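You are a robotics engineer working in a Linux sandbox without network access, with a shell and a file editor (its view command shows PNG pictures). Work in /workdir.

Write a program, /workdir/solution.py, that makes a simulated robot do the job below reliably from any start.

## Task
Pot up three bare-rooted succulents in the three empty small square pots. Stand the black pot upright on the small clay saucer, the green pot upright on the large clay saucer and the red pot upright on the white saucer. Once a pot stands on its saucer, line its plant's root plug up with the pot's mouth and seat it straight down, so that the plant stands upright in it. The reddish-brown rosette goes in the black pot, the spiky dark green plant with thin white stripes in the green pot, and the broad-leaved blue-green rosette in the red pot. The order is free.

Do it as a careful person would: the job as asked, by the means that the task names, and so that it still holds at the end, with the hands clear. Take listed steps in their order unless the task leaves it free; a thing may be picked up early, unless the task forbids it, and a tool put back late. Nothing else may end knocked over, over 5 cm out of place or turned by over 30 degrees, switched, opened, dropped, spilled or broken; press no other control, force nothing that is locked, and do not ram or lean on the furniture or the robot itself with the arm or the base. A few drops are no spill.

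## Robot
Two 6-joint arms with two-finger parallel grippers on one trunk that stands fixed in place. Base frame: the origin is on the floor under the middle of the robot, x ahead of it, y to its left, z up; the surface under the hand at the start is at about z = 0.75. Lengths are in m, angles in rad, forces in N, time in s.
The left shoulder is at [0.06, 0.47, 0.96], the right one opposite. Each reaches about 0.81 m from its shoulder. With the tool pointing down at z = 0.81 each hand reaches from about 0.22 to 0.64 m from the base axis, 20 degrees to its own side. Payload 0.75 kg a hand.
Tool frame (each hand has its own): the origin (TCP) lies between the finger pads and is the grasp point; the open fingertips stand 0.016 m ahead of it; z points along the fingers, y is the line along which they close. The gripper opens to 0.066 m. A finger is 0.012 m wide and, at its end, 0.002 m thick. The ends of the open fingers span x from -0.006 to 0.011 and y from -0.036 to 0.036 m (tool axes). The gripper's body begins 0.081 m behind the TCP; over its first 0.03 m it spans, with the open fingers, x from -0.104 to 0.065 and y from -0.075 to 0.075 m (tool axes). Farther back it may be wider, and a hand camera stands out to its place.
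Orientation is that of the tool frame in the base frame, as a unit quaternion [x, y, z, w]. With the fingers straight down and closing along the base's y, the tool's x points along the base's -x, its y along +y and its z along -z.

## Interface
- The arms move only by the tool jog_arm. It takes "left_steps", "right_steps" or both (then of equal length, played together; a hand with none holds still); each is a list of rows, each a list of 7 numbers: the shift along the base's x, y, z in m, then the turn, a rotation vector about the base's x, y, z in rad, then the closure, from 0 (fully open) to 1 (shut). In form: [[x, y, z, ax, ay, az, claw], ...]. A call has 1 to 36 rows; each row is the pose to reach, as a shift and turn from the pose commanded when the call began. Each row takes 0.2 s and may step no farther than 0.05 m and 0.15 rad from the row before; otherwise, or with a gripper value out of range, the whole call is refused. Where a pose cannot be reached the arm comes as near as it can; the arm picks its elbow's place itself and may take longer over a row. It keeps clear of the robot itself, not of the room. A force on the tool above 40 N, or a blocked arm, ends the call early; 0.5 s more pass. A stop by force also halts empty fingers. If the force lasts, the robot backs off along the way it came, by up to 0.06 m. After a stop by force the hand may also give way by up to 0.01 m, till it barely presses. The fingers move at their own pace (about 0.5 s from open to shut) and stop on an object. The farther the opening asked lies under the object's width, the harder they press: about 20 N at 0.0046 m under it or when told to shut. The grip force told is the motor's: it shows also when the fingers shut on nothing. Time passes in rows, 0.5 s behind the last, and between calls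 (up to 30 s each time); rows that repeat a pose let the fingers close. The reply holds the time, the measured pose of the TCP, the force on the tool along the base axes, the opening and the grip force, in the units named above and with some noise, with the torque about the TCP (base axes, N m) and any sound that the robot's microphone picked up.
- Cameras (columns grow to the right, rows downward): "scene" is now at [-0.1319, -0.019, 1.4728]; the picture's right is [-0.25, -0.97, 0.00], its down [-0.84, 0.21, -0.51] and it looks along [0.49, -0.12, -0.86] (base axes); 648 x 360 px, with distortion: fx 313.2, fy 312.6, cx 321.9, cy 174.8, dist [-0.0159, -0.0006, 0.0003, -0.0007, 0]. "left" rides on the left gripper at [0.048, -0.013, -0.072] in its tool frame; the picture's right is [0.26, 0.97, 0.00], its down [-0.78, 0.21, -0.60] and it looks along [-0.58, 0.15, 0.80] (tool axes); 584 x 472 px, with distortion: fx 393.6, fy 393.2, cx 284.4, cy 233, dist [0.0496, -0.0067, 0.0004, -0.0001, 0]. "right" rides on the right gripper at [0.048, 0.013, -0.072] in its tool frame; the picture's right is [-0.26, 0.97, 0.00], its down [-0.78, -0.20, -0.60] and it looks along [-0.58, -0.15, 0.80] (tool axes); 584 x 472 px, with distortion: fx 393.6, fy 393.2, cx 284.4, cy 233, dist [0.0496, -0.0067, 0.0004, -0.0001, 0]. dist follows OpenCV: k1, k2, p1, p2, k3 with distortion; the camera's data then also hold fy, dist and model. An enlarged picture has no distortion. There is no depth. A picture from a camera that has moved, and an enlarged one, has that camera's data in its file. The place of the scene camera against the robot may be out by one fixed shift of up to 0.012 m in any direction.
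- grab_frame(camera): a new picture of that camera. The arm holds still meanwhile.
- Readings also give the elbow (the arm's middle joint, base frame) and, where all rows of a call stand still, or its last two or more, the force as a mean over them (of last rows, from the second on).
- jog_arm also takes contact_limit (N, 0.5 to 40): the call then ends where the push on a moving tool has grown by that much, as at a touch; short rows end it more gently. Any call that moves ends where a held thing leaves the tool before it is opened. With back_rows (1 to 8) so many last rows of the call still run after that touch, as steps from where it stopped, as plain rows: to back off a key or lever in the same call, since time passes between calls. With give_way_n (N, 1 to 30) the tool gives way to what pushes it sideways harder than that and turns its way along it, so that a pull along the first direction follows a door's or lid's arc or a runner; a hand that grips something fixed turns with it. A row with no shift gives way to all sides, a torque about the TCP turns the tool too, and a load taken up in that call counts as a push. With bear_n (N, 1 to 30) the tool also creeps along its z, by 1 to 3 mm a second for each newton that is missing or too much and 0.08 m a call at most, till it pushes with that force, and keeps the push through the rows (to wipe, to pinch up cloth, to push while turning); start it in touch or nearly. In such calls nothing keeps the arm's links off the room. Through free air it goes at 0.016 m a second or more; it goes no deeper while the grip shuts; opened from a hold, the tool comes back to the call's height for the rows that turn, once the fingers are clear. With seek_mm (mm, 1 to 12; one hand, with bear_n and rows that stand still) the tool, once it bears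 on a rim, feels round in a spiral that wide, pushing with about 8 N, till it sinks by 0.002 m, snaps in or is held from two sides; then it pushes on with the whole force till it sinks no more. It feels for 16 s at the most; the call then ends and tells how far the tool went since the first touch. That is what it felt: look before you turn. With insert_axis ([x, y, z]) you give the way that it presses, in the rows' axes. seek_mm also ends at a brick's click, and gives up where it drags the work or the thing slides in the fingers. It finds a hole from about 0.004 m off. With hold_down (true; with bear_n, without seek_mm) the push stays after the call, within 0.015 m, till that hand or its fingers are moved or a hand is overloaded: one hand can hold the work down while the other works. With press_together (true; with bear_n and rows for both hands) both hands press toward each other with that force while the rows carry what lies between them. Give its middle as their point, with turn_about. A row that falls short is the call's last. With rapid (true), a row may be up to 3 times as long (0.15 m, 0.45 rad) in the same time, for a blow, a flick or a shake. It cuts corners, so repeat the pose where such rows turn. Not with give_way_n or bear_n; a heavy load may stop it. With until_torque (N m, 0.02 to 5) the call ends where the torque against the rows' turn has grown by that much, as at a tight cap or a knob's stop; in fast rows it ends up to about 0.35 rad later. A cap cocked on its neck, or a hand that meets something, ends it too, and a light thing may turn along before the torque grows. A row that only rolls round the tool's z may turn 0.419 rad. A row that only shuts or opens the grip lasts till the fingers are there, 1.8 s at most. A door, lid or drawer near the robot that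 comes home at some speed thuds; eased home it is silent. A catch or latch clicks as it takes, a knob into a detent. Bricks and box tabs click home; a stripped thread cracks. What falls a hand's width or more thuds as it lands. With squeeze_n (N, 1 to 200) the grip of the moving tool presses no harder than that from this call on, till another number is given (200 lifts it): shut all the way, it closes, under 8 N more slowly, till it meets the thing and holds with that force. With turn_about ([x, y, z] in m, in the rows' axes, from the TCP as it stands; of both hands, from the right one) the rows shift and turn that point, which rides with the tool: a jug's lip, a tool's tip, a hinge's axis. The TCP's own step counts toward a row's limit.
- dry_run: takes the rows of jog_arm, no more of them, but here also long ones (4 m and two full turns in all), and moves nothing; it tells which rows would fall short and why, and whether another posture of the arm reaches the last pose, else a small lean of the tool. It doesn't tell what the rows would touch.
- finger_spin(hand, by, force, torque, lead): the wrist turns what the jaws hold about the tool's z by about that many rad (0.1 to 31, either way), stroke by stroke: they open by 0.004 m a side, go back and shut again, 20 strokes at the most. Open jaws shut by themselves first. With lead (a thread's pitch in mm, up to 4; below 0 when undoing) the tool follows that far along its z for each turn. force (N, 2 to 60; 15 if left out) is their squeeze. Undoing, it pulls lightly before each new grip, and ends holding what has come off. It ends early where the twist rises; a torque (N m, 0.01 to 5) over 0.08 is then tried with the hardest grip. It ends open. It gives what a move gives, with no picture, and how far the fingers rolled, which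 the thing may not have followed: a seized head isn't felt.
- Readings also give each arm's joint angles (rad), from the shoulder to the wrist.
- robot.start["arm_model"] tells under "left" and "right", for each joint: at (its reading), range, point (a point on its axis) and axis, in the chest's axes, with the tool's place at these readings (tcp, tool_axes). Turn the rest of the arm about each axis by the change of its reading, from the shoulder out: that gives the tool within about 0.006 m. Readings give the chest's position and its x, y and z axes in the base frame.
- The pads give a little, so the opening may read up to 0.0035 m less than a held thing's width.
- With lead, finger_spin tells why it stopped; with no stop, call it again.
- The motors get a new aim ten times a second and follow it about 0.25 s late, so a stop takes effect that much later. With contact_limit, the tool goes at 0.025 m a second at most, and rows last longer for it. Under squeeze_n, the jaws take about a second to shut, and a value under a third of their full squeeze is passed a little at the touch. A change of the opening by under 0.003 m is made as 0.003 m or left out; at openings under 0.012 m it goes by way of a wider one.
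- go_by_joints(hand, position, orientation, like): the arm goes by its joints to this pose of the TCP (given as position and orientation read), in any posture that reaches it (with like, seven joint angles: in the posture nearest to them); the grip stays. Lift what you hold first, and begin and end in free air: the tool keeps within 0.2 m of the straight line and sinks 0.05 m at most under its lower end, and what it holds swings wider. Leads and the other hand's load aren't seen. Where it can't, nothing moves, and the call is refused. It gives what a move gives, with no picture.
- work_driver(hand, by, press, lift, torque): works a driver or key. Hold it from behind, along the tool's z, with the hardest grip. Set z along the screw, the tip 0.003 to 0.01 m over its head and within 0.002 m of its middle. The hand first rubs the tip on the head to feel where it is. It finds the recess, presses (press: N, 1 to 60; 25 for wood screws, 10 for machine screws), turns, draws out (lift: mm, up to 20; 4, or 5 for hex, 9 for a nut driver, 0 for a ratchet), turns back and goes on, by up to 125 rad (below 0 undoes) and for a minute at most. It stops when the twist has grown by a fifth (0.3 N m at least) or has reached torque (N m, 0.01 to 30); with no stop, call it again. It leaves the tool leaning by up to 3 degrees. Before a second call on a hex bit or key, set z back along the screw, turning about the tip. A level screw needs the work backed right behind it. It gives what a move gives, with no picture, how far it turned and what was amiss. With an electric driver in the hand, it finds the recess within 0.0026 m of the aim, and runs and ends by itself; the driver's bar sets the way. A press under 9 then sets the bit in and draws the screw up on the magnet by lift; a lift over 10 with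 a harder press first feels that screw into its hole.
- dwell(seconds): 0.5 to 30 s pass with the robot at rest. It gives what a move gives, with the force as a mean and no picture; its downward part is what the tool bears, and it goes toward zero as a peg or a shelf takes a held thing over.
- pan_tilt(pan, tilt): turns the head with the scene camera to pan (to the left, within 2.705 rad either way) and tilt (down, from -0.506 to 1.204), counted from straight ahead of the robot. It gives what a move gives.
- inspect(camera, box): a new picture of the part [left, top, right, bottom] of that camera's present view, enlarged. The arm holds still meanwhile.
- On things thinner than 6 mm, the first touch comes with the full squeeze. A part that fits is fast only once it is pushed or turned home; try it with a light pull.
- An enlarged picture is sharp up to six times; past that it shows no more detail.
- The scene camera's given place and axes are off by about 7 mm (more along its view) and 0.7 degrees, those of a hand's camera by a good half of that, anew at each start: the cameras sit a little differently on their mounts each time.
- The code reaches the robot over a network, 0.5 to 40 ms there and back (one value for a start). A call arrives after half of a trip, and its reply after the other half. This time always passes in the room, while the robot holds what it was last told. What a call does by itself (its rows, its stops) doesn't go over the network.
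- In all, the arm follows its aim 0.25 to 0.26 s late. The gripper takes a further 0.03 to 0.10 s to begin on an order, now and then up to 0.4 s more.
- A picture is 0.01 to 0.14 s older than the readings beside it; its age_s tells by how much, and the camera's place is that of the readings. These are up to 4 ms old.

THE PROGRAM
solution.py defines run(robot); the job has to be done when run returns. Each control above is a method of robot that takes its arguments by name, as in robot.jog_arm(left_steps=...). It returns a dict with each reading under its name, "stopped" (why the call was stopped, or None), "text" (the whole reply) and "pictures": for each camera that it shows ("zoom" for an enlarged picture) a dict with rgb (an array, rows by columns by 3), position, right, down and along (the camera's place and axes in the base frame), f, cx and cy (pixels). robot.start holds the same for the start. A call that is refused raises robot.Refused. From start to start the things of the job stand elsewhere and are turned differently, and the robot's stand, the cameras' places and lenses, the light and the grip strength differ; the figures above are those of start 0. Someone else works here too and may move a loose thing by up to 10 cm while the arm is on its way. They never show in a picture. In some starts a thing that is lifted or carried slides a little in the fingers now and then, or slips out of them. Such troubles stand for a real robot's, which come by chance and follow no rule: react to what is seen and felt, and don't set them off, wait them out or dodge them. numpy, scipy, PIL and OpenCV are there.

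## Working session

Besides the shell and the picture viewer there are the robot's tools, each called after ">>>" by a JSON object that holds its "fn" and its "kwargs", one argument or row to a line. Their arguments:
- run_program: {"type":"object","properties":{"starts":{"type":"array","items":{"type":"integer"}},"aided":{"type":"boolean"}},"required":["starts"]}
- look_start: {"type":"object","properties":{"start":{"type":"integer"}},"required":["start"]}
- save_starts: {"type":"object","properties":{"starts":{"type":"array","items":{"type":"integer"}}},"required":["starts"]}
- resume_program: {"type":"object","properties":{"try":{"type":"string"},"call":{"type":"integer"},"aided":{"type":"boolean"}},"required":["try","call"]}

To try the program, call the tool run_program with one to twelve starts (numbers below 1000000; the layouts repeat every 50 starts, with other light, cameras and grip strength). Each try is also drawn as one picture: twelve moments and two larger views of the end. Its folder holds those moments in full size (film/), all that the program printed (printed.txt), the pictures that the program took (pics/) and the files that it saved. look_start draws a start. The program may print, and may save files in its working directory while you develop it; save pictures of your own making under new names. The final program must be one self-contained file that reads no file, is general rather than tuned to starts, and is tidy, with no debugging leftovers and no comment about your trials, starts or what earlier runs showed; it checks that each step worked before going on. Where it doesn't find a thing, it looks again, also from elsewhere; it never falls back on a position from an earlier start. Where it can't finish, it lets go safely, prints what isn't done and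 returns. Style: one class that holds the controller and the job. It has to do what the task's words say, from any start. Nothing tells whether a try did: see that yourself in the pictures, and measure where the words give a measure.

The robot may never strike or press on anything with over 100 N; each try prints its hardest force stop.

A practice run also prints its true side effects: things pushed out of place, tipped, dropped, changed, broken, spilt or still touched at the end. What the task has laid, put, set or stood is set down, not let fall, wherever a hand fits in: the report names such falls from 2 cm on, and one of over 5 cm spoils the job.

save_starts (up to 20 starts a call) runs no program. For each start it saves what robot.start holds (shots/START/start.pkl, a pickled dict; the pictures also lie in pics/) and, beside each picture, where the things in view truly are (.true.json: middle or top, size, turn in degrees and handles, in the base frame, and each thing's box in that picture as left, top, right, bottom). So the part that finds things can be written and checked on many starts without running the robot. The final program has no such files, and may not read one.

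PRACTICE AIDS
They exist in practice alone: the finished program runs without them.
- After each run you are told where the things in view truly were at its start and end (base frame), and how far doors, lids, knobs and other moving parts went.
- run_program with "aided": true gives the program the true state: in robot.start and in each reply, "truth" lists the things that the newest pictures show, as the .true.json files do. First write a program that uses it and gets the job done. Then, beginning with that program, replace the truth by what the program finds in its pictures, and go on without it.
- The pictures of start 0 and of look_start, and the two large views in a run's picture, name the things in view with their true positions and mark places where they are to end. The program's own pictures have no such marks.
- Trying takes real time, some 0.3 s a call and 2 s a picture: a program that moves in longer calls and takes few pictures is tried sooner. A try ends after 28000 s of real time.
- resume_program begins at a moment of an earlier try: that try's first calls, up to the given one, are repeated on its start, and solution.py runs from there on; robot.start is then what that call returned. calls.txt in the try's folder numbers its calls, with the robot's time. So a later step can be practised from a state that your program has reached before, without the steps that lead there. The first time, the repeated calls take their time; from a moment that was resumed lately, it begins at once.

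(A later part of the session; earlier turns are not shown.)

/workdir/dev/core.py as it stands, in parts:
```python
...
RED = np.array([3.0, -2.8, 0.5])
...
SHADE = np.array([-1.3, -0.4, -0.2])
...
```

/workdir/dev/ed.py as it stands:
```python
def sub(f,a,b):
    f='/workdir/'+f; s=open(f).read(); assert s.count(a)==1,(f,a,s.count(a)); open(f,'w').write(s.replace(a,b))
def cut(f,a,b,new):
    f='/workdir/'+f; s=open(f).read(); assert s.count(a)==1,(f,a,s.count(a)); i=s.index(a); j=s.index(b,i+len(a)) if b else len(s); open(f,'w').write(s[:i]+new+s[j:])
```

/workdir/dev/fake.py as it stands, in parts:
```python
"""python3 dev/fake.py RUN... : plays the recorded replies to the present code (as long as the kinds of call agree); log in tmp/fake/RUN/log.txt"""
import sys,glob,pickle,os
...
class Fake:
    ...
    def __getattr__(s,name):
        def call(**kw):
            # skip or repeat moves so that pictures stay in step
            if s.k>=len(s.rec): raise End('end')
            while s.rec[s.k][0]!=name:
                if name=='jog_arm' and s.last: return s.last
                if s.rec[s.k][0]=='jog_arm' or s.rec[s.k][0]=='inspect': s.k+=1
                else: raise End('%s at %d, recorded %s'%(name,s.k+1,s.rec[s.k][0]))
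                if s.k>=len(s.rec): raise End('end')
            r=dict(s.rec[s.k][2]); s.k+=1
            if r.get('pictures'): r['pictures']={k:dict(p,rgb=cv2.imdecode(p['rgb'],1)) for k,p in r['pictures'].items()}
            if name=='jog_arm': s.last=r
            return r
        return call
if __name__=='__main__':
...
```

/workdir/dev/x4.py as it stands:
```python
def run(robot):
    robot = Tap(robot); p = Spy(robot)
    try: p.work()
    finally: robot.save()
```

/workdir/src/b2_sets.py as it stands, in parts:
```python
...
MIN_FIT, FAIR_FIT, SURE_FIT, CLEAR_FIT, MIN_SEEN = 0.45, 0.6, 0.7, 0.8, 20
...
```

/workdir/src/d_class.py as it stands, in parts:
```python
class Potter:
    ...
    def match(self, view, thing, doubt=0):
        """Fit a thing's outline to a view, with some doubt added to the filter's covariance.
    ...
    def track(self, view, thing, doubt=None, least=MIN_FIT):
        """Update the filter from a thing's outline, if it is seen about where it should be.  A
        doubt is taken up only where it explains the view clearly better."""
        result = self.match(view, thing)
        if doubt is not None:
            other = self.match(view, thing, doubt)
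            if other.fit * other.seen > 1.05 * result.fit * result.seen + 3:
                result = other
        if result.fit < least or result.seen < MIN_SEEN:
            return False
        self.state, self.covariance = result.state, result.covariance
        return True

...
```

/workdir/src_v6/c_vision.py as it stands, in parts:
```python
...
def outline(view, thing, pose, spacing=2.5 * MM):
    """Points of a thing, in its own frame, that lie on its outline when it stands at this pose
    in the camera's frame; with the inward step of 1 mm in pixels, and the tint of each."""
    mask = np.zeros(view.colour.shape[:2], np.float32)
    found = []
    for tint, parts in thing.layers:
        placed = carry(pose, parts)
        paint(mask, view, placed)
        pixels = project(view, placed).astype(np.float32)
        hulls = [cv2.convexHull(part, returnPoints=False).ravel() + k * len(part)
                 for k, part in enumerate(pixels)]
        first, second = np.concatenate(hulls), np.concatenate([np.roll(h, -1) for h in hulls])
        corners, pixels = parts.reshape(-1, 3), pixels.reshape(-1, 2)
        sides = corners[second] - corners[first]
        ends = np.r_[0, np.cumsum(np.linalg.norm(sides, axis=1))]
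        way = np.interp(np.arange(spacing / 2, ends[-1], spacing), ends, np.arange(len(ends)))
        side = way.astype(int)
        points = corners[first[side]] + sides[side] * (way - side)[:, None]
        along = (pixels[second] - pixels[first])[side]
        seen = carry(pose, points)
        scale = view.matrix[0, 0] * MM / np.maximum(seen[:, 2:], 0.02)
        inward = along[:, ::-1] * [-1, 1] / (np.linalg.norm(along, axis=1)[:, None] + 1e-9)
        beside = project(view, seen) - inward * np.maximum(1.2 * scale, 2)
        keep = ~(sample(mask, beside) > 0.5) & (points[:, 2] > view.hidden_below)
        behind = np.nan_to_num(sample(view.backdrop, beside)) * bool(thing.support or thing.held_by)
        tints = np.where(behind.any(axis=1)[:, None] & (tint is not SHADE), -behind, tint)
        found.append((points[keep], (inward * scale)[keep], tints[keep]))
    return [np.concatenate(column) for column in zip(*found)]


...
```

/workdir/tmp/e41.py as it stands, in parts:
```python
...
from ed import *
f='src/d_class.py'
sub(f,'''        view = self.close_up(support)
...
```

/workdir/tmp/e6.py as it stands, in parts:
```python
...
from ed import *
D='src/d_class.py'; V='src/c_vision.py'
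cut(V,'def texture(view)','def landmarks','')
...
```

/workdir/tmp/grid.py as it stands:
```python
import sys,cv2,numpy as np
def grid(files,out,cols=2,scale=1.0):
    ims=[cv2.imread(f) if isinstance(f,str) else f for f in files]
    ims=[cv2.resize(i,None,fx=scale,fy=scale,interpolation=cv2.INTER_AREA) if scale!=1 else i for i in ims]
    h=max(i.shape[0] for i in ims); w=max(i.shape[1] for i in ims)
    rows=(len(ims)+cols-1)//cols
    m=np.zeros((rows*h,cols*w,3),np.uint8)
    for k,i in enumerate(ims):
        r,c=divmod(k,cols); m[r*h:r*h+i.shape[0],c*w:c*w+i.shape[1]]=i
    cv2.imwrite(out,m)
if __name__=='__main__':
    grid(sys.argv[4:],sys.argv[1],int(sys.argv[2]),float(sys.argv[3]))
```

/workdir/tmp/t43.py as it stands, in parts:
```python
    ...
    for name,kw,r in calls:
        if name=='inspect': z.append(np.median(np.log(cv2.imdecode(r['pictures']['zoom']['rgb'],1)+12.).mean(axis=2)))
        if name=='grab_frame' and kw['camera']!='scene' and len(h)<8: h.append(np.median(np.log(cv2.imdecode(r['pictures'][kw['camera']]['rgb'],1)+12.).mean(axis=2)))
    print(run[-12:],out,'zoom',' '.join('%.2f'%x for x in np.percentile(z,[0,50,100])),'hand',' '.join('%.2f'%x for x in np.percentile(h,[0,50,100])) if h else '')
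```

View /workdir/tmp/g.png

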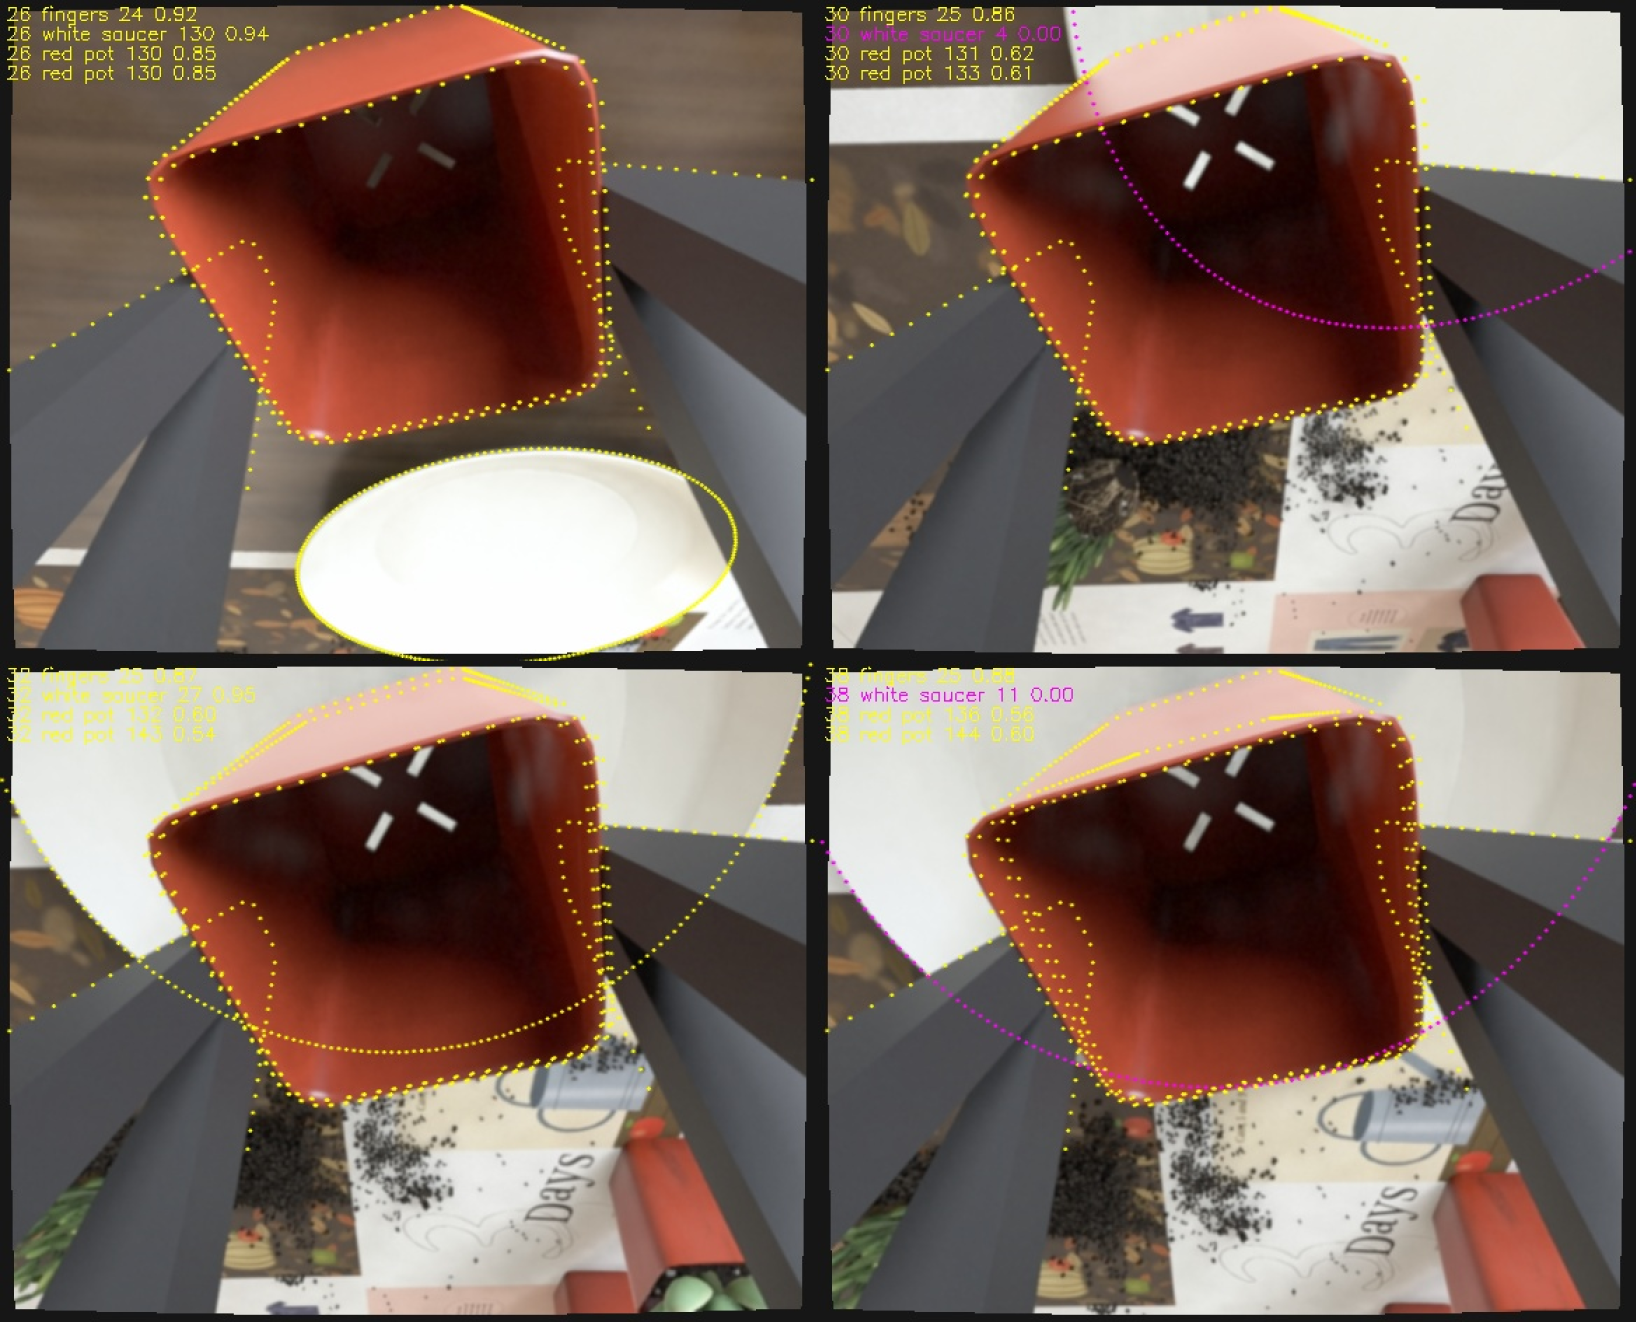

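```bash
cd /workdir; cat > tmp/t53.py <<'E'
import glob,re,sys,numpy as np
pat=r'(\d+) +(left|right) \d+ (.*?)(\??) (\d+) (\S+) \[(\S+) (\S+) (\S+)\|(\S+)\|t(\d+)/(\d+)'
rows=[]
for f in sorted(sum([glob.glob(a+'/log.txt') for a in sys.argv[1:]],[])):
    prev=None; held=False
    for l in open(f):
        if ' GRIP 1' in l: held=True
        if ' GRIP 0' in l: held=False
        m=re.match(pat,l)
        if not m: continue
        v=(int(m[5]),float(m[6]),np.array([float(m[k]) for k in (7,8,9)]),float(m[10]),int(m[11]),int(m[12]))
        if m[4] and prev and prev[0]==m[3]:
            a=prev[1]; 
            if v[0]*v[1]>1.05*a[0]*a[1]+3 and v[1]>=.45:
                rows.append((held,m[3],v[0]*v[1]/max(a[0]*a[1],1),f.split('/')[-2],m[1],a,v))
        prev=(m[3],v)
for r in sorted(rows,key=lambda r:r[:3]):
    if 'pot' in r[1]: print(r[0],r[1],'%.2f'%r[2],r[3],r[4],'| %d %.2f %s y%d t%d/%d'%r[5],'| %d %.2f %s y%d t%d/%d'%r[6])
E
python3 tmp/t53.py 'runs/03[89]*' 'runs/04[125]*' | cut -c1-170
```

```text
False black pot 1.08 039_start156 18 | 192 0.66 [5.2 0.3 0.2] y1 t0/0 | 192 0.71 [5.3 2.4 0.1] y1 t0/0
False black pot 1.08 039_start156 26 | 170 0.66 [ 6.8 -1.2  0.6] y1 t0/0 | 168 0.72 [ 6.5 -0.7  0.6] y1 t0/0
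False black pot 1.08 039_start156 29 | 176 0.66 [ 7.2 -1.2  0.4] y1 t1/0 | 177 0.71 [ 6.7 -0.8  0.3] y2 t2/0
False black pot 1.08 042_start169 89 | 159 0.72 [ 6.8 -0.   0.2] y0 t1/0 | 163 0.76 [ 7.1 -0.7  0.4] y1 t2/0
False black pot 1.08 042_start164 23 | 190 0.70 [10.3  4.9  0. ] y0 t0/0 | 187 0.77 [11.   4.5  0. ] y2 t0/0
False black pot 1.08 039_start152 94 | 192 0.71 [ 2.9 -0.1  0.6] y0 t0/3 | 192 0.77 [ 3.8 -0.5  0.2] y-1 t1/3
False black pot 1.08 039_start159 108 | 192 0.71 [-4.3  4.8 -0.1] y0 t0/0 | 192 0.77 [-5.1  4.3 -0.1] y0 t1/0
False black pot 1.09 039_start154 22 | 192 0.64 [15.1 -0.7 -1.1] y-1 t1/0 | 192 0.70 [15.2 -0.4 -1.2] y0 t2/0
False black pot 1.12 039_start154 17 | 176 0.55 [15.7  1.4 -0.5] y1 t0/0 | 183 0.59 [19.5  0.5 -0.9] y0 t0/0
False black pot 1.12 039_start161 30 | 157 0.56 [ 3.   4.7 -0. ] y0 t0/0 | 157 0.63 [ 4.2  4.9 -0.3] y-1 t1/0
False black pot 1.13 039_start155 105 | 192 0.60 [ 6.4 -0.1  0.2] y0 t0/0 | 192 0.68 [ 5.2 -1.2  0.6] y-1 t1/0
False black pot 1.14 042_start166 39 | 172 0.74 [ 4.  -8.6  0.9] y0 t1/0 | 168 0.86 [ 3.6 -7.7  1. ] y1 t0/0
False black pot 1.17 041_start162 46 | 143 0.71 [9.5 0.1 1.2] y-1 t1/0 | 141 0.84 [8.8 0.2 1.2] y0 t1/0
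False black pot 1.17 042_start170 30 | 192 0.69 [-3.4  2.4 -0.5] y0 t0/0 | 192 0.81 [-1.3  0.9 -0.8] y-1 t1/0
False black pot 1.19 039_start151 154 | 179 0.59 [6.5 2.8 0.4] y-1 t1/0 | 179 0.70 [6.2 2.3 0.3] y-1 t1/0
False black pot 1.25 042_start170 35 | 192 0.56 [-4.1  2.2  0.6] y-1 t2/0 | 189 0.71 [-4.4  2.7  0.8] y-1 t2/0
False black pot 1.26 042_start163 111 | 180 0.71 [-1.1  1.2  0.4] y0 t0/0 | 192 0.84 [-1.7 -1.1 -0.5] y1 t5/0
False green pot 1.09 042_start168 208 | 192 0.79 [6.1 1.  0.7] y0 t0/0 | 192 0.86 [4.  0.8 0.7] y-1 t1/0
False green pot 1.25 042_start167 173 | 192 0.68 [ 1.8 -8.1  0.2] y-1 t0/0 | 192 0.85 [ 3.1 -7.   0. ] y-2 t0/0
False red pot 1.11 042_start170 196 | 182 0.66 [-1.4 -2.4  0.5] y2 t4/4 | 183 0.73 [-3.9 -1.1 -0. ] y3 t4/4
False red pot 1.32 042_start170 95 | 126 0.52 [11.6 47.7 -0. ] y0 t0/0 | 125 0.69 [ 7.  42.7  0.1] y-2 t3/0
False red pot 2.23 042_start170 191 | 130 0.34 [-2.8 -3.2 -0.6] y0 t4/4 | 119 0.83 [-2.2  0.3 -0.6] y0 t4/4
True black pot 1.09 042_start170 41 | 142 0.64 [-5.9  1.2 -0.2] y-1 t5/0 | 142 0.70 [-6.4  0.7 -0.5] y-1 t5/0
True black pot 1.12 042_start167 36 | 138 0.60 [ 6.5 -6.8 -2.3] y-2 t2/0 | 138 0.67 [ 6.9 -8.7 -3.6] y-2 t3/0
True black pot 1.49 041_start162 49 | 110 0.65 [9.9 0.6 1.3] y-2 t1/0 | 137 0.78 [ 9.6 -7.9 -2.4] y-2 t7/0
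True black pot 1.82 042_start163 124 | 129 0.42 [  6.9 -10.8   8.1] y-1 t1/9 | 116 0.85 [ 2.3 -6.4 11.1] y1 t7/9
True green pot 1.11 042_start166 180 | 104 0.84 [ 5.7 -9.3 -0.2] y2 t0/0 | 109 0.89 [ 5.8 -4.1 -1.8] y3 t1/0
True green pot 1.19 042_start174 170 | 117 0.81 [14.8  1.3 -2.4] y2 t1/1 | 117 0.96 [14.4  1.1 -1.3] y3 t1/1
True red pot 1.13 039_start160 79 | 139 0.50 [ 4.7 -2.1  0.3] y0 t0/1 | 140 0.56 [ 6.9 -0.6 -0.7] y0 t2/1
True red pot 1.13 042_start164 105 | 134 0.70 [ 7.9  3.3 -2.2] y1 t1/2 | 134 0.79 [ 7.8  3.6 -1.4] y1 t0/2
True red pot 1.13 045_start202 38 | 136 0.56 [ 5.1 -4.8  0.3] y0 t1/2 | 144 0.60 [14.1 -3.  -3.8] y-2 t7/2
True red pot 1.21 039_start154 69 | 140 0.54 [ 2.5 -1.   1.1] y0 t0/1 | 102 0.90 [ 8.3  1.7 -2.7] y-2 t4/1
True red pot 1.25 039_start154 72 | 141 0.49 [ 3.5 -3.  -0.5] y-1 t1/2 | 102 0.85 [ 8.6 -0.2 -3.3] y-2 t5/2
```

```bash
cd /workdir; python3 - <<'E'
import sys; sys.path.insert(0,'dev')
from ed import *
sub('dev/fake.py',"            # skip or repeat","            if s.k==0 and name=='grab_frame' and s.rec[0][0]!='grab_frame': return dict(s.start)\n            # skip or repeat")
E
cat > tmp/t54.py <<'E'
"""held-pot fits and tilt errors in replayed logs"""
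import glob,re,sys,numpy as np,collections
pat=r'(\d+) +(left|right|scene) \d+ (.*?)(\??) (\d+) (\S+) \[(\S+) (\S+) (\S+)\|(\S+)\|t(\d+)/(\d+)'
D=collections.defaultdict(list)
for f in sorted(glob.glob(sys.argv[1]+'/log.txt')):
    held=None; n=0
    for l in open(f):
        m=re.match(r'\d+ PLACE (.*?) (left|right)',l)
        if m: held=m[1]; n=0
        if ' GRIP 0' in l: held=None
        m=re.match(pat,l)
        if m and m[3]==held and not m[4]: D[held,m[2]=='scene'].append((float(m[6]),abs(int(m[11])-int(m[12]))))
for k in sorted(D): a=np.array(D[k]); print(k,len(a),'fit',np.percentile(a[:,0],[0,5,25,50]).round(2),'tilt err',np.percentile(a[:,1],[50,90,100]))
E
cat > tmp/rep.sh <<'E'
export OMP_NUM_THREADS=1; rm -rf tmp/fake; python3 dev/mk.py dev/x4.py
python3 dev/fake.py 039_start154 039_start160 041_start162 042_start164 042_start167 > tmp/r0.txt 2>&1 &
python3 dev/fake.py 045_start202 042_start163 042_start166 042_start174 039_start157 > tmp/r1.txt 2>&1; wait; grep runs tmp/r0.txt tmp/r1.txt | cut -d/ -f5-; python3 tmp/t54.py 'tmp/fake/*'
E
time bash tmp/rep.sh; python3 tmp/t53.py 'tmp/fake/*' | grep ^True | cut -c1-170
```

```text
039_start154 inspect at 17, recorded grab_frame 16 221
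039_start160 inspect at 31, recorded grab_frame 30 228
039_start157 inspect at 23, recorded grab_frame 22 236
042_start163 inspect at 29, recorded grab_frame 28 247
042_start166 inspect at 35, recorded grab_frame 34 237
042_start174 inspect at 31, recorded grab_frame 30 219
045_start202 ended 225 225
('black pot', False) 3 fit [0.86 0.86 0.87 0.88] tilt err [1. 1. 1.]
('black pot', True) 1 fit [0.87 0.87 0.87 0.87] tilt err [0. 0. 0.]
('green pot', False) 3 fit [0.87 0.87 0.88 0.88] tilt err [1. 1. 1.]
('green pot', True) 1 fit [0.88 0.88 0.88 0.88] tilt err [0. 0. 0.]
('red pot', False) 3 fit [0.56 0.56 0.58 0.6 ] tilt err [1. 1. 1.]
('red pot', True) 1 fit [0.9 0.9 0.9 0.9] tilt err [1. 1. 1.]
True red pot 1.13 045_start202 38 | 136 0.56 [ 5.1 -4.8  0.3] y0 t1/2 | 144 0.60 [14.1 -3.  -3.8] y-2 t7/2
real	1m59.563s
user	2m36.287s
sys	0m10.865s
```

```bash
cd /workdir; python3 - <<'E'
import sys; sys.path.insert(0,'dev')
from ed import *
sub('dev/fake.py',"                if s.rec[s.k][0]=='jog_arm' or","                if name=='inspect' and s.rec[s.k][0]=='grab_frame': return dict(pictures=dict(zoom=s.over))\n                if s.rec[s.k][0]=='jog_arm' or")
sub('dev/fake.py',"            if name=='jog_arm': s.last=r\n","            if name=='jog_arm': s.last=r\n            if name=='grab_frame' and 'scene' in r['pictures']: s.over=r['pictures']['scene']\n")
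D='src/d_class.py'; C='src/c_vision.py'
sub(C,"tints = np.where(behind.any(axis=1)[:, None] & (tint is not SHADE), -behind, tint)","tints = np.where(behind.any(axis=1)[:, None] & (tint is not SHADE), tint * (tint is RED) - behind, tint)")
E
time bash tmp/rep.sh; python3 tmp/t53.py 'tmp/fake/*' | cut -c1-170
```

```text
039_start154 jog_arm at 17, recorded grab_frame 16 221
039_start160 jog_arm at 31, recorded grab_frame 30 228
039_start157 jog_arm at 23, recorded grab_frame 22 236
042_start163 jog_arm at 29, recorded grab_frame 28 247
042_start166 jog_arm at 35, recorded grab_frame 34 237
042_start174 jog_arm at 31, recorded grab_frame 30 219
045_start202 ended 225 225
('black pot', False) 3 fit [0.86 0.86 0.87 0.88] tilt err [1. 1. 1.]
('black pot', True) 1 fit [0.87 0.87 0.87 0.87] tilt err [0. 0. 0.]
('green pot', False) 3 fit [0.87 0.87 0.88 0.88] tilt err [1. 1. 1.]
('green pot', True) 1 fit [0.89 0.89 0.89 0.89] tilt err [0. 0. 0.]
('red pot', False) 3 fit [0.8  0.8  0.81 0.82] tilt err [1. 1. 1.]
('red pot', True) 1 fit [0.89 0.89 0.89 0.89] tilt err [1. 1. 1.]
real	2m5.337s
user	2m47.120s
sys	0m10.376s
```

```bash
cd /workdir; python3 - <<'E'
import sys; sys.path.insert(0,'dev')
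from ed import *
sub('dev/fake.py',"                if name=='inspect' and s.rec[s.k][0]=='grab_frame': return dict(pictures=dict(zoom=s.over))\n","")
sub('dev/fake.py',"            # skip or repeat","""            if name=='inspect':
                j=s.k; best=(50,None)
                while j<len(s.rec) and s.rec[j][0]=='inspect':
                    d=np.abs(np.subtract(s.rec[j][1]['box'],kw['box'])).sum()
                    if d<best[0]: best=(d,s.rec[j][2])
                    j+=1
                if best[1] is None: return dict(pictures=dict(zoom=s.over))
                return dict(best[1],pictures={k:dict(p,rgb=cv2.imdecode(p['rgb'],1)) for k,p in best[1]['pictures'].items()})
            if name=='jog_arm':
                while s.k<len(s.rec) and s.rec[s.k][0]=='inspect': s.k+=1
            # skip or repeat""")
E
time bash tmp/rep.sh; python3 tmp/t53.py 'tmp/fake/*' | cut -c1-170
```

```text
039_start154 ended 219 221
039_start160 ended 226 228
041_start162 ended 267 269
042_start164 ended 233 235
042_start167 ended 238 240
039_start157 ended 234 236
('black pot', False) 18 fit [0.52 0.54 0.64 0.74] tilt err [1.  5.6 9. ]
('black pot', True) 6 fit [0.5  0.57 0.8  0.83] tilt err [1. 5. 8.]
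('green pot', False) 18 fit [0.76 0.77 0.82 0.9 ] tilt err [1. 2. 2.]
('green pot', True) 6 fit [0.88 0.88 0.89 0.93] tilt err [1. 1. 1.]
('red pot', False) 21 fit [0.79 0.82 0.85 0.88] tilt err [1. 1. 2.]
('red pot', True) 7 fit [0.83 0.84 0.86 0.88] tilt err [1.  1.4 2. ]
False black pot 1.08 042_start167 26 | 192 0.71 [ 1.3 -0.4 -0.4] y-1 t0/0 | 192 0.77 [ 1.5 -1.  -0.2] y-1 t1/0
False black pot 1.09 039_start154 21 | 192 0.64 [13. -4. -1.] y-1 t1/0 | 192 0.70 [13.2 -3.8 -1.1] y0 t2/0
False black pot 1.10 039_start160 19 | 177 0.68 [13.3 -1.1 -0. ] y0 t0/0 | 186 0.71 [14.3 -1.1 -0.8] y-1 t2/0
False black pot 1.11 041_start162 27 | 146 0.75 [11.6 -0.3  0.1] y-1 t0/0 | 150 0.81 [11.3  1.7 -0.5] y-3 t3/0
False black pot 1.13 039_start154 16 | 179 0.54 [13.6 -2.2 -0.6] y1 t0/0 | 185 0.59 [17.3 -3.5 -0.9] y0 t0/0
False black pot 1.30 042_start163 110 | 192 0.47 [ 5.3 -1.8 -0. ] y-1 t0/0 | 192 0.61 [ 3.7  2.2 -0. ] y-2 t1/0
False black pot 1.31 041_start162 37 | 155 0.62 [11.6 -4.5 -0.2] y-1 t4/0 | 183 0.69 [11.7 -5.7 -0.7] y1 t6/0
False red pot 1.09 039_start157 17 | 192 0.82 [9.4 5.7 0.6] y0 t0/0 | 192 0.89 [7.8 4.2 1.3] y0 t1/0
True red pot 1.12 042_start164 100 | 133 0.85 [ 8.1  4.5 -2.4] y2 t1/2 | 133 0.95 [ 8.   4.6 -1.6] y2 t1/2
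real	6m12.727s
user	7m27.483s
sys	0m27.841s
```

```bash
cd /workdir; for r in 041_start162 042_start163; do grep -n "black pot" tmp/fake/$r/log.txt | grep -v "scene\|FOUND" | head -24 | cut -c1-110; done; ls tmp/fake/041_start162 | head -40 | tr '\n' ' '; cd tmp/fake; python3 ../grid.py ../g.png 3 1 041_start162/v027.jpg 041_start162/v03[0-9].jpg 042_start163/v11[0-5].jpg
```

```text
50:19 PICK black pot left cost 0.23 side 180 pitch 0.05 rel yaw -49 {'name': 'red houseleek nursery pot', 'cen
57:22     left 22 black pot 192 0.74 [10.3 1.4 -0.2|-0|t0/0]
58:22     left 22 black pot? 192 0.70 [11.8 2.0 -0.5|-2|t0/0]
68:27     left 27 black pot 146 0.75 [11.6 -0.3 0.1|-1|t0/0]
69:27     left 27 black pot? 150 0.81 [11.3 1.7 -0.5|-3|t3/0]
79:32     left 32 black pot 148 0.71 [11.2 -4.2 0.1|-3|t4/0]
80:32     left 32 black pot? 146 0.77 [11.3 -3.1 0.0|-3|t5/0]
90:37     left 37 black pot 155 0.62 [11.6 -4.5 -0.2|-1|t4/0]
91:37     left 37 black pot? 183 0.69 [11.7 -5.7 -0.7|1|t6/0]
97:40     left 40 black pot 139 0.77 [11.6 -7.8 -2.2|-2|t7/0]
98:40     left 40 black pot? 138 0.79 [11.5 -8.1 -2.2|-3|t7/0]
99:40 PLACE black pot left cost 0.23 side 180 pitch 0.05 rel yaw -50 {'name': 'red houseleek nursery pot', 'ce
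106:44     left 44 black pot 140 0.61 [16.8 -2.1 -1.0|-1|t2/7]
107:44     left 44 black pot? 110 0.83 [8.3 2.5 3.8|-1|t7/7]
113:47     left 47 black pot 100 0.75 [14.5 -1.6 -1.0|-1|t0/9]
114:47     left 47 black pot? 113 0.62 [8.6 1.5 2.9|-2|t6/9]
122:51     left 51 black pot 101 0.78 [16.9 2.0 1.5|-1|t1/8]
123:51     left 51 black pot? 119 0.57 [14.9 3.3 2.8|-1|t3/8]
129:55 PLACED black pot left cost 0.23 side 180 pitch 0.05 rel yaw 0 {'name': 'red houseleek nursery pot', 'ce
175:80     left 80 black pot 71 0.66 [16.9 1.1 -0.1|-0|t1/0]
181:84     left 84 black pot 2 0.00 [16.9 1.1 -0.1|-0|t1/0]
189:88     left 88 black pot 2 0.00 [17.3 1.3 -0.3|-0|t1/0]
194:90     left 90 black pot 2 0.00 [17.3 1.3 -0.3|-0|t1/0]
51:18 PICK black pot left cost 0.15 side 270 pitch 0.05 rel yaw -46 {'name': 'red houseleek nursery pot', 'cen
57:21     left 21 black pot 192 0.11 [-45.5 -52.4 0.1|5|t0/0]
58:21     left 21 black pot? 192 0.12 [-41.9 -50.9 -0.4|0|t0/0]
59:21 BACKOUT black pot left cost 0.15 side 270 pitch 0.05 rel yaw -46 {'name': 'red houseleek nursery pot', '
237:106 PICK black pot left cost 0.27 side 90 pitch 0.05 rel yaw 117 {'name': 'red houseleek nursery pot', 'ce
242:110     left 110 black pot 192 0.47 [5.3 -1.8 -0.0|-1|t0/0]
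243:110     left 110 black pot? 192 0.61 [3.7 2.2 -0.0|-2|t1/0]
245:111 BACKOUT black pot left cost 0.27 side 90 pitch 0.05 rel yaw 116 {'name': 'red houseleek nursery pot', 
log.txt v001.jpg v002.jpg v005.jpg v006.jpg v007.jpg v008.jpg v009.jpg v010.jpg v011.jpg v012.jpg v013.jpg v014.jpg v015.jpg v016.jpg v017.jpg v018.jpg v019.jpg v021.jpg v022.jpg v027.jpg v032.jpg v037.jpg v040.jpg v044.jpg v047.jpg v048.jpg v051.jpg v057.jpg v058.jpg v059.jpg v061.jpg v062.jpg v067.jpg v070.jpg v074.jpg v077.jpg v080.jpg v084.jpg v085.jpg 
```

View /workdir/tmp/g.png

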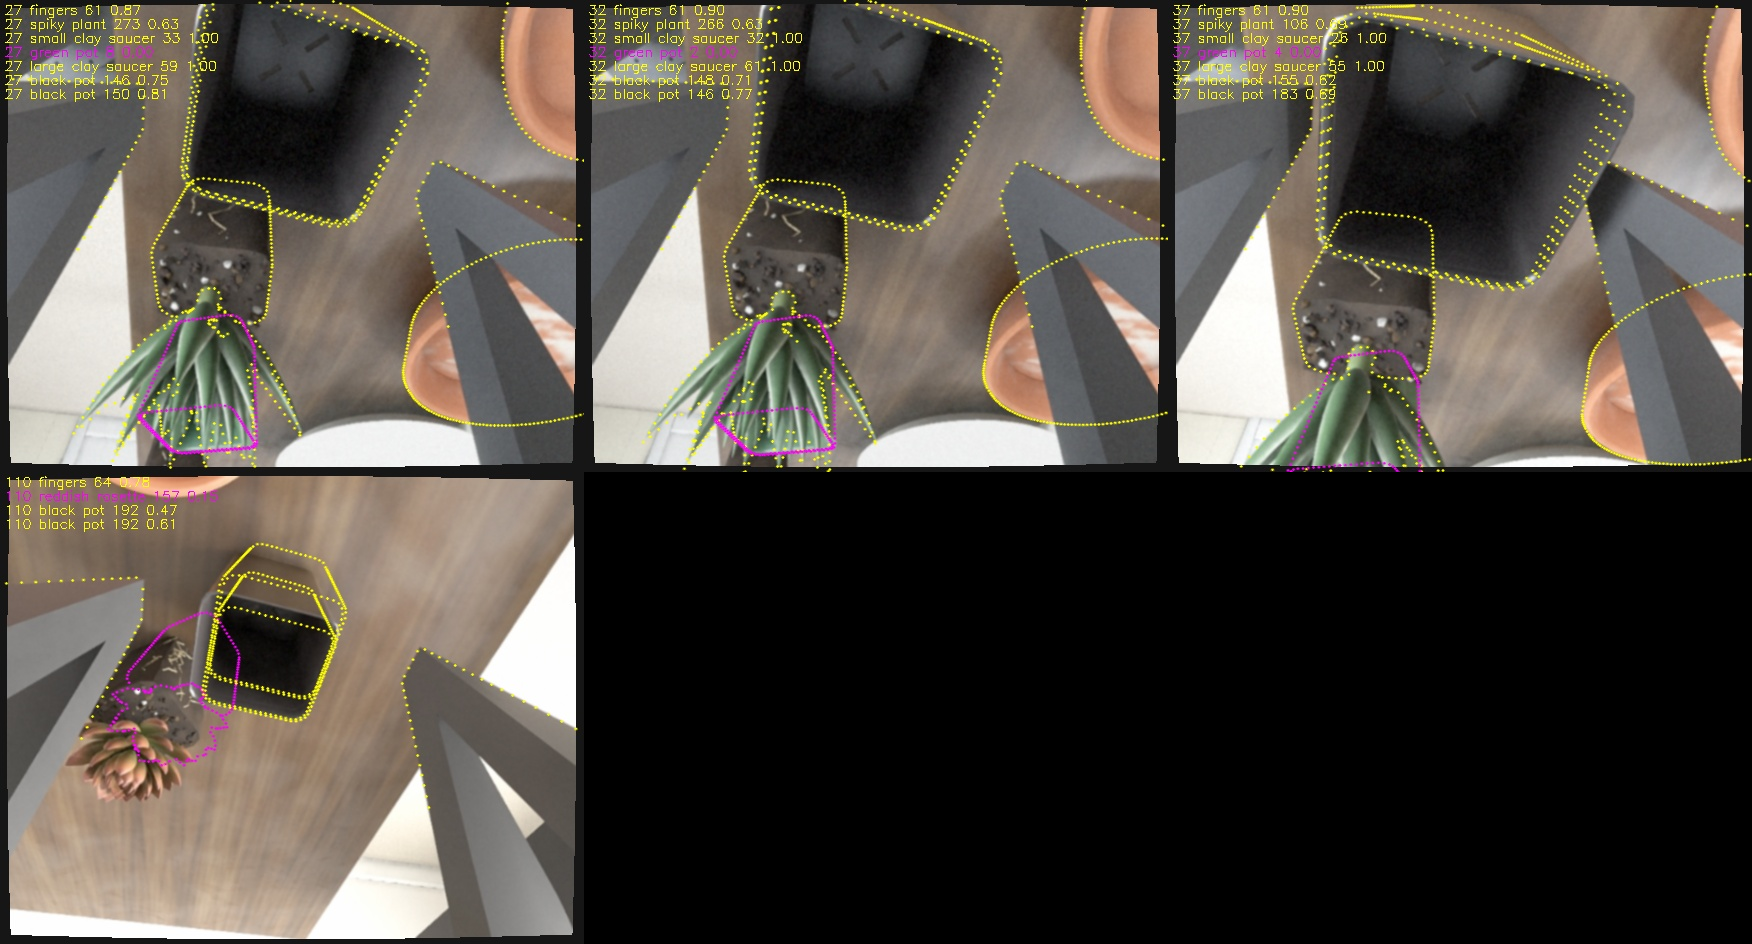

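```bash
cd /workdir; sed -i "s/    if 'pot' in r\[1\]: print/    if ('pot' in r[1])!=bool(__import__('os').environ.get('PL')): print/" tmp/t53.py; PL=1 python3 tmp/t53.py 'runs/03[89]*' 'runs/04[125]*' | cut -c1-170
```

```text
False blue-green rosette 1.09 042_start167 138 | 115 0.72 [ 4.8 -3.6 -0.3] y-1 t0/0 | 117 0.77 [ 4.3 -3.9 -0.5] y-1 t2/0
False blue-green rosette 1.10 038_start108 148 | 110 0.66 [ 0.3 -3.9 -0.1] y1 t0/0 | 114 0.70 [ 0.2 -3.5 -0.4] y1 t2/0
False blue-green rosette 1.11 039_start155 78 | 103 0.63 [ 5.4 -2.9  0.1] y-1 t1/0 | 101 0.71 [ 5.5 -3.6 -0.1] y0 t2/0
False blue-green rosette 1.14 039_start150 67 | 103 0.58 [-7.   4.9 -0.5] y0 t1/0 | 103 0.66 [-7.7  4.1 -0.6] y0 t2/0
False reddish rosette 1.13 042_start169 118 | 146 0.54 [7.4 0.8 0.1] y87 t2/0 | 142 0.63 [ 7.3 -0.  -0.4] y85 t4/0
False reddish rosette 1.17 042_start169 114 | 178 0.51 [6.9 0.3 0.1] y83 t0/0 | 172 0.62 [ 6.3 -0.6  0.1] y89 t2/0
False spiky plant 1.08 042_start166 211 | 200 0.53 [ 7.2 -7.1 -0.1] y-1 t1/0 | 205 0.56 [ 5.7 -6.6 -0. ] y2 t2/0
False spiky plant 1.08 039_start156 194 | 252 0.80 [ 9.3  0.3 -0.1] y-1 t1/0 | 254 0.86 [10.3  1.5 -0.4] y0 t1/0
False spiky plant 1.09 039_start152 187 | 265 0.63 [ 2.7  2.6 -0.3] y0 t1/0 | 263 0.69 [ 3.8  3.8 -0.6] y1 t1/0
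False spiky plant 1.11 039_start152 197 | 246 0.60 [ 1.9  1.7 -0.7] y1 t1/0 | 245 0.67 [ 1.4  0.5 -0.7] y1 t2/0
False spiky plant 1.12 042_start171 185 | 265 0.56 [ 5.9  5.4 -0.1] y0 t0/0 | 267 0.62 [ 7.7  6.6 -0. ] y0 t1/0
False spiky plant 1.12 042_start173 209 | 254 0.50 [ 1.8 -0.1  0. ] y1 t0/0 | 255 0.56 [ 2.1  1.4 -0. ] y-1 t1/0
False spiky plant 1.15 042_start169 245 | 186 0.56 [ 6.4  0.5 -1.1] y-2 t1/0 | 194 0.62 [10.4 -0.1 -1.3] y-1 t0/0
```

```bash
cd /workdir; python3 - <<'E'
import sys; sys.path.insert(0,'dev')
from ed import *
D='src/d_class.py'; C='src/c_vision.py'
sub(C,"""        tints = np.where(behind.any(axis=1)[:, None] & (tint is not SHADE), tint * (tint is RED) - behind, tint)""",
"""        tints = np.where(behind.any(axis=1)[:, None] & (tint is not SHADE),
                         tint * (not thing.leafy) - behind, tint)""")
sub(D,"""        if doubt is not None:
            other = self.match(view, thing, doubt)
            if other.fit * other.seen > 1.05 * result.fit * result.seen + 3:
""","""        if doubt is not None and result.fit < FAIR_FIT:
            other = self.match(view, thing, doubt)
            if other.fit * other.seen > 1.2 * result.fit * result.seen or result.fit < least:
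""")
E
cat > tmp/rep.sh <<'E'
export OMP_NUM_THREADS=1; rm -rf tmp/fake; python3 dev/mk.py dev/x4.py
python3 dev/fake.py 039_start154 041_start162 042_start167 > tmp/r0.txt 2>&1 &
python3 dev/fake.py 039_start160 042_start164 039_start157 > tmp/r1.txt 2>&1; wait; grep runs tmp/r0.txt tmp/r1.txt | cut -d/ -f5-; python3 tmp/t54.py 'tmp/fake/*'
E
time bash tmp/rep.sh; python3 tmp/t53.py 'tmp/fake/*' | cut -c1-170
```

```text
039_start154 ended 219 221
041_start162 ended 267 269
042_start167 ended 238 240
039_start157 ended 234 236
039_start160 ended 226 228
042_start164 ended 233 235
('black pot', False) 18 fit [0.63 0.67 0.83 0.88] tilt err [1. 2. 3.]
('black pot', True) 6 fit [0.62 0.63 0.68 0.74] tilt err [1. 2. 2.]
('green pot', False) 18 fit [0.72 0.75 0.83 0.87] tilt err [1. 2. 2.]
('green pot', True) 6 fit [0.89 0.89 0.9  0.95] tilt err [0.5 1.  1. ]
('red pot', False) 18 fit [0.79 0.82 0.84 0.88] tilt err [1.  1.3 2. ]
('red pot', True) 6 fit [0.85 0.85 0.86 0.88] tilt err [1.  1.5 2. ]
False black pot 1.13 039_start154 16 | 179 0.54 [13.6 -2.2 -0.6] y1 t0/0 | 185 0.59 [17.3 -3.5 -0.9] y0 t0/0
real	3m35.948s
user	6m20.986s
sys	0m22.669s
```

```bash
cd /workdir; python3 tmp/t31.py '../tmp/fake/*' | cut -c1-220; python3 tmp/t31.py 039_start154 041_start162 042_start167 039_start157 039_start160 042_start164 | grep -v false | cut -c1-200
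```

```text
white saucer 46 true fit p0,5,50 [0.64   0.6425 0.77  ] seen [184. 186. 197.] [(0.64, 226, 49, '042_start167'), (0.64, 226, 58, '042_start167'), (0.64, 226, 96, '042_start167')]
     false []
large clay saucer 46 true fit p0,5,50 [0.84   0.8525 0.96  ] seen [168. 169. 204.] [(0.84, 168, 232, '039_start157'), (0.85, 169, 224, '039_start160'), (0.85, 172, 300, '041_start162')]
     false []
small clay saucer 46 true fit p0,5,50 [0.78  0.785 0.925] seen [94. 94. 97.] [(0.78, 94, 120, '039_start154'), (0.78, 94, 153, '039_start154'), (0.78, 97, 58, '042_start167')]
     false []
red pot 46 true fit p0,5,50 [0.74  0.765 0.92 ] seen [ 54.  54. 121.] [(0.74, 188, 48, '039_start154'), (0.75, 188, 44, '042_start164'), (0.75, 188, 84, '042_start164')]
     false []
green pot 46 true fit p0,5,50 [0.77   0.7925 0.925 ] seen [132.   137.25 188.  ] [(0.77, 188, 117, '042_start164'), (0.78, 188, 153, '042_start164'), (0.79, 188, 44, '042_start164')]
     false []
black pot 46 true fit p0,5,50 [0.61   0.6925 0.89  ] seen [ 65.  65. 125.] [(0.61, 188, 10, '039_start160'), (0.67, 188, 10, '041_start162'), (0.69, 125, 119, '039_start160')]
     false []
blue-green rosette 46 true fit p0,5,50 [0.64  0.665 0.77 ] seen [108. 111. 167.] [(0.64, 148, 185, '042_start164'), (0.64, 148, 200, '042_start164'), (0.66, 148, 240, '042_start164')]
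     false [(0.46, 247, 11, 0, '039_start157')]
spiky plant 46 true fit p0,5,50 [0.6    0.6125 0.7   ] seen [170. 187. 276.] [(0.6, 287, 118, '039_start160'), (0.61, 291, 76, '039_start160'), (0.61, 292, 185, '039_start160')]
     false [(0.6, 296, 13, 0, '039_start157'), (0.57, 295, 18, 0, '041_start162'), (0.53, 298, 17, 0, '042_start167'), (0.5, 311, 12, 0, '039_start154'), (0.5, 282, 15, 0, '039_start160'), (0.46, 299, 204, 0, '042_start1
reddish rosette 46 true fit p0,5,50 [0.57  0.62  0.765] seen [102.   103.25 113.  ] [(0.57, 113, 185, '042_start164'), (0.61, 113, 117, '042_start164'), (0.62, 113, 240, '042_start164')]
     false [(0.59, 177, 18, 0, '042_start167'), (0.58, 179, 14, 0, '039_start157'), (0.57, 182, 19, 0, '041_start162'), (0.55, 182, 13, 0, '042_start164'), (0.55, 165, 62, 0, '042_start167'), (0.51, 187, 13, 0, '039_star
white saucer 46 true fit p0,5,50 [0.64 0.65 0.77] seen [185. 186. 197.] [(0.64, 226, 128, '042_start167'), (0.65, 210, 101, '041_start162'), (0.65, 226, 51, '042_start167')]
large clay saucer 46 true fit p0,5,50 [0.85 0.86 0.96] seen [166. 169. 204.] [(0.85, 166, 234, '039_start157'), (0.85, 169, 226, '039_start160'), (0.86, 172, 267, '041_start162')]
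small clay saucer 46 true fit p0,5,50 [0.78 0.81 0.93] seen [93. 93. 95.] [(0.78, 97, 59, '042_start167'), (0.81, 94, 111, '039_start154'), (0.81, 94, 142, '039_start154')]
red pot 46 true fit p0,5,50 [0.74  0.75  0.905] seen [ 54.   54.  122.5] [(0.74, 74, 142, '039_start154'), (0.74, 74, 152, '039_start154'), (0.75, 74, 186, '039_start154')]
green pot 46 true fit p0,5,50 [0.78 0.79 0.91] seen [133.  137.5 188. ] [(0.78, 192, 117, '042_start164'), (0.79, 192, 51, '042_start164'), (0.79, 192, 87, '042_start164')]
black pot 46 true fit p0,5,50 [0.58  0.7   0.825] seen [ 64.    64.25 127.  ] [(0.58, 188, 11, '039_start160'), (0.65, 188, 13, '041_start162'), (0.7, 188, 11, '039_start157')]
blue-green rosette 46 true fit p0,5,50 [0.61   0.6625 0.76  ] seen [110.  111.  164.5] [(0.61, 148, 182, '042_start164'), (0.65, 148, 196, '042_start164'), (0.66, 148, 233, '042_start164')]
spiky plant 46 true fit p0,5,50 [0.6    0.6125 0.71  ] seen [172.  190.5 274.5] [(0.6, 292, 188, '039_start160'), (0.61, 291, 85, '039_start160'), (0.61, 291, 123, '039_start160')]
reddish rosette 46 true fit p0,5,50 [0.57   0.6225 0.765 ] seen [ 98.  102.5 113. ] [(0.57, 113, 182, '042_start164'), (0.59, 113, 117, '042_start164'), (0.62, 182, 51, '042_start164')]
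```

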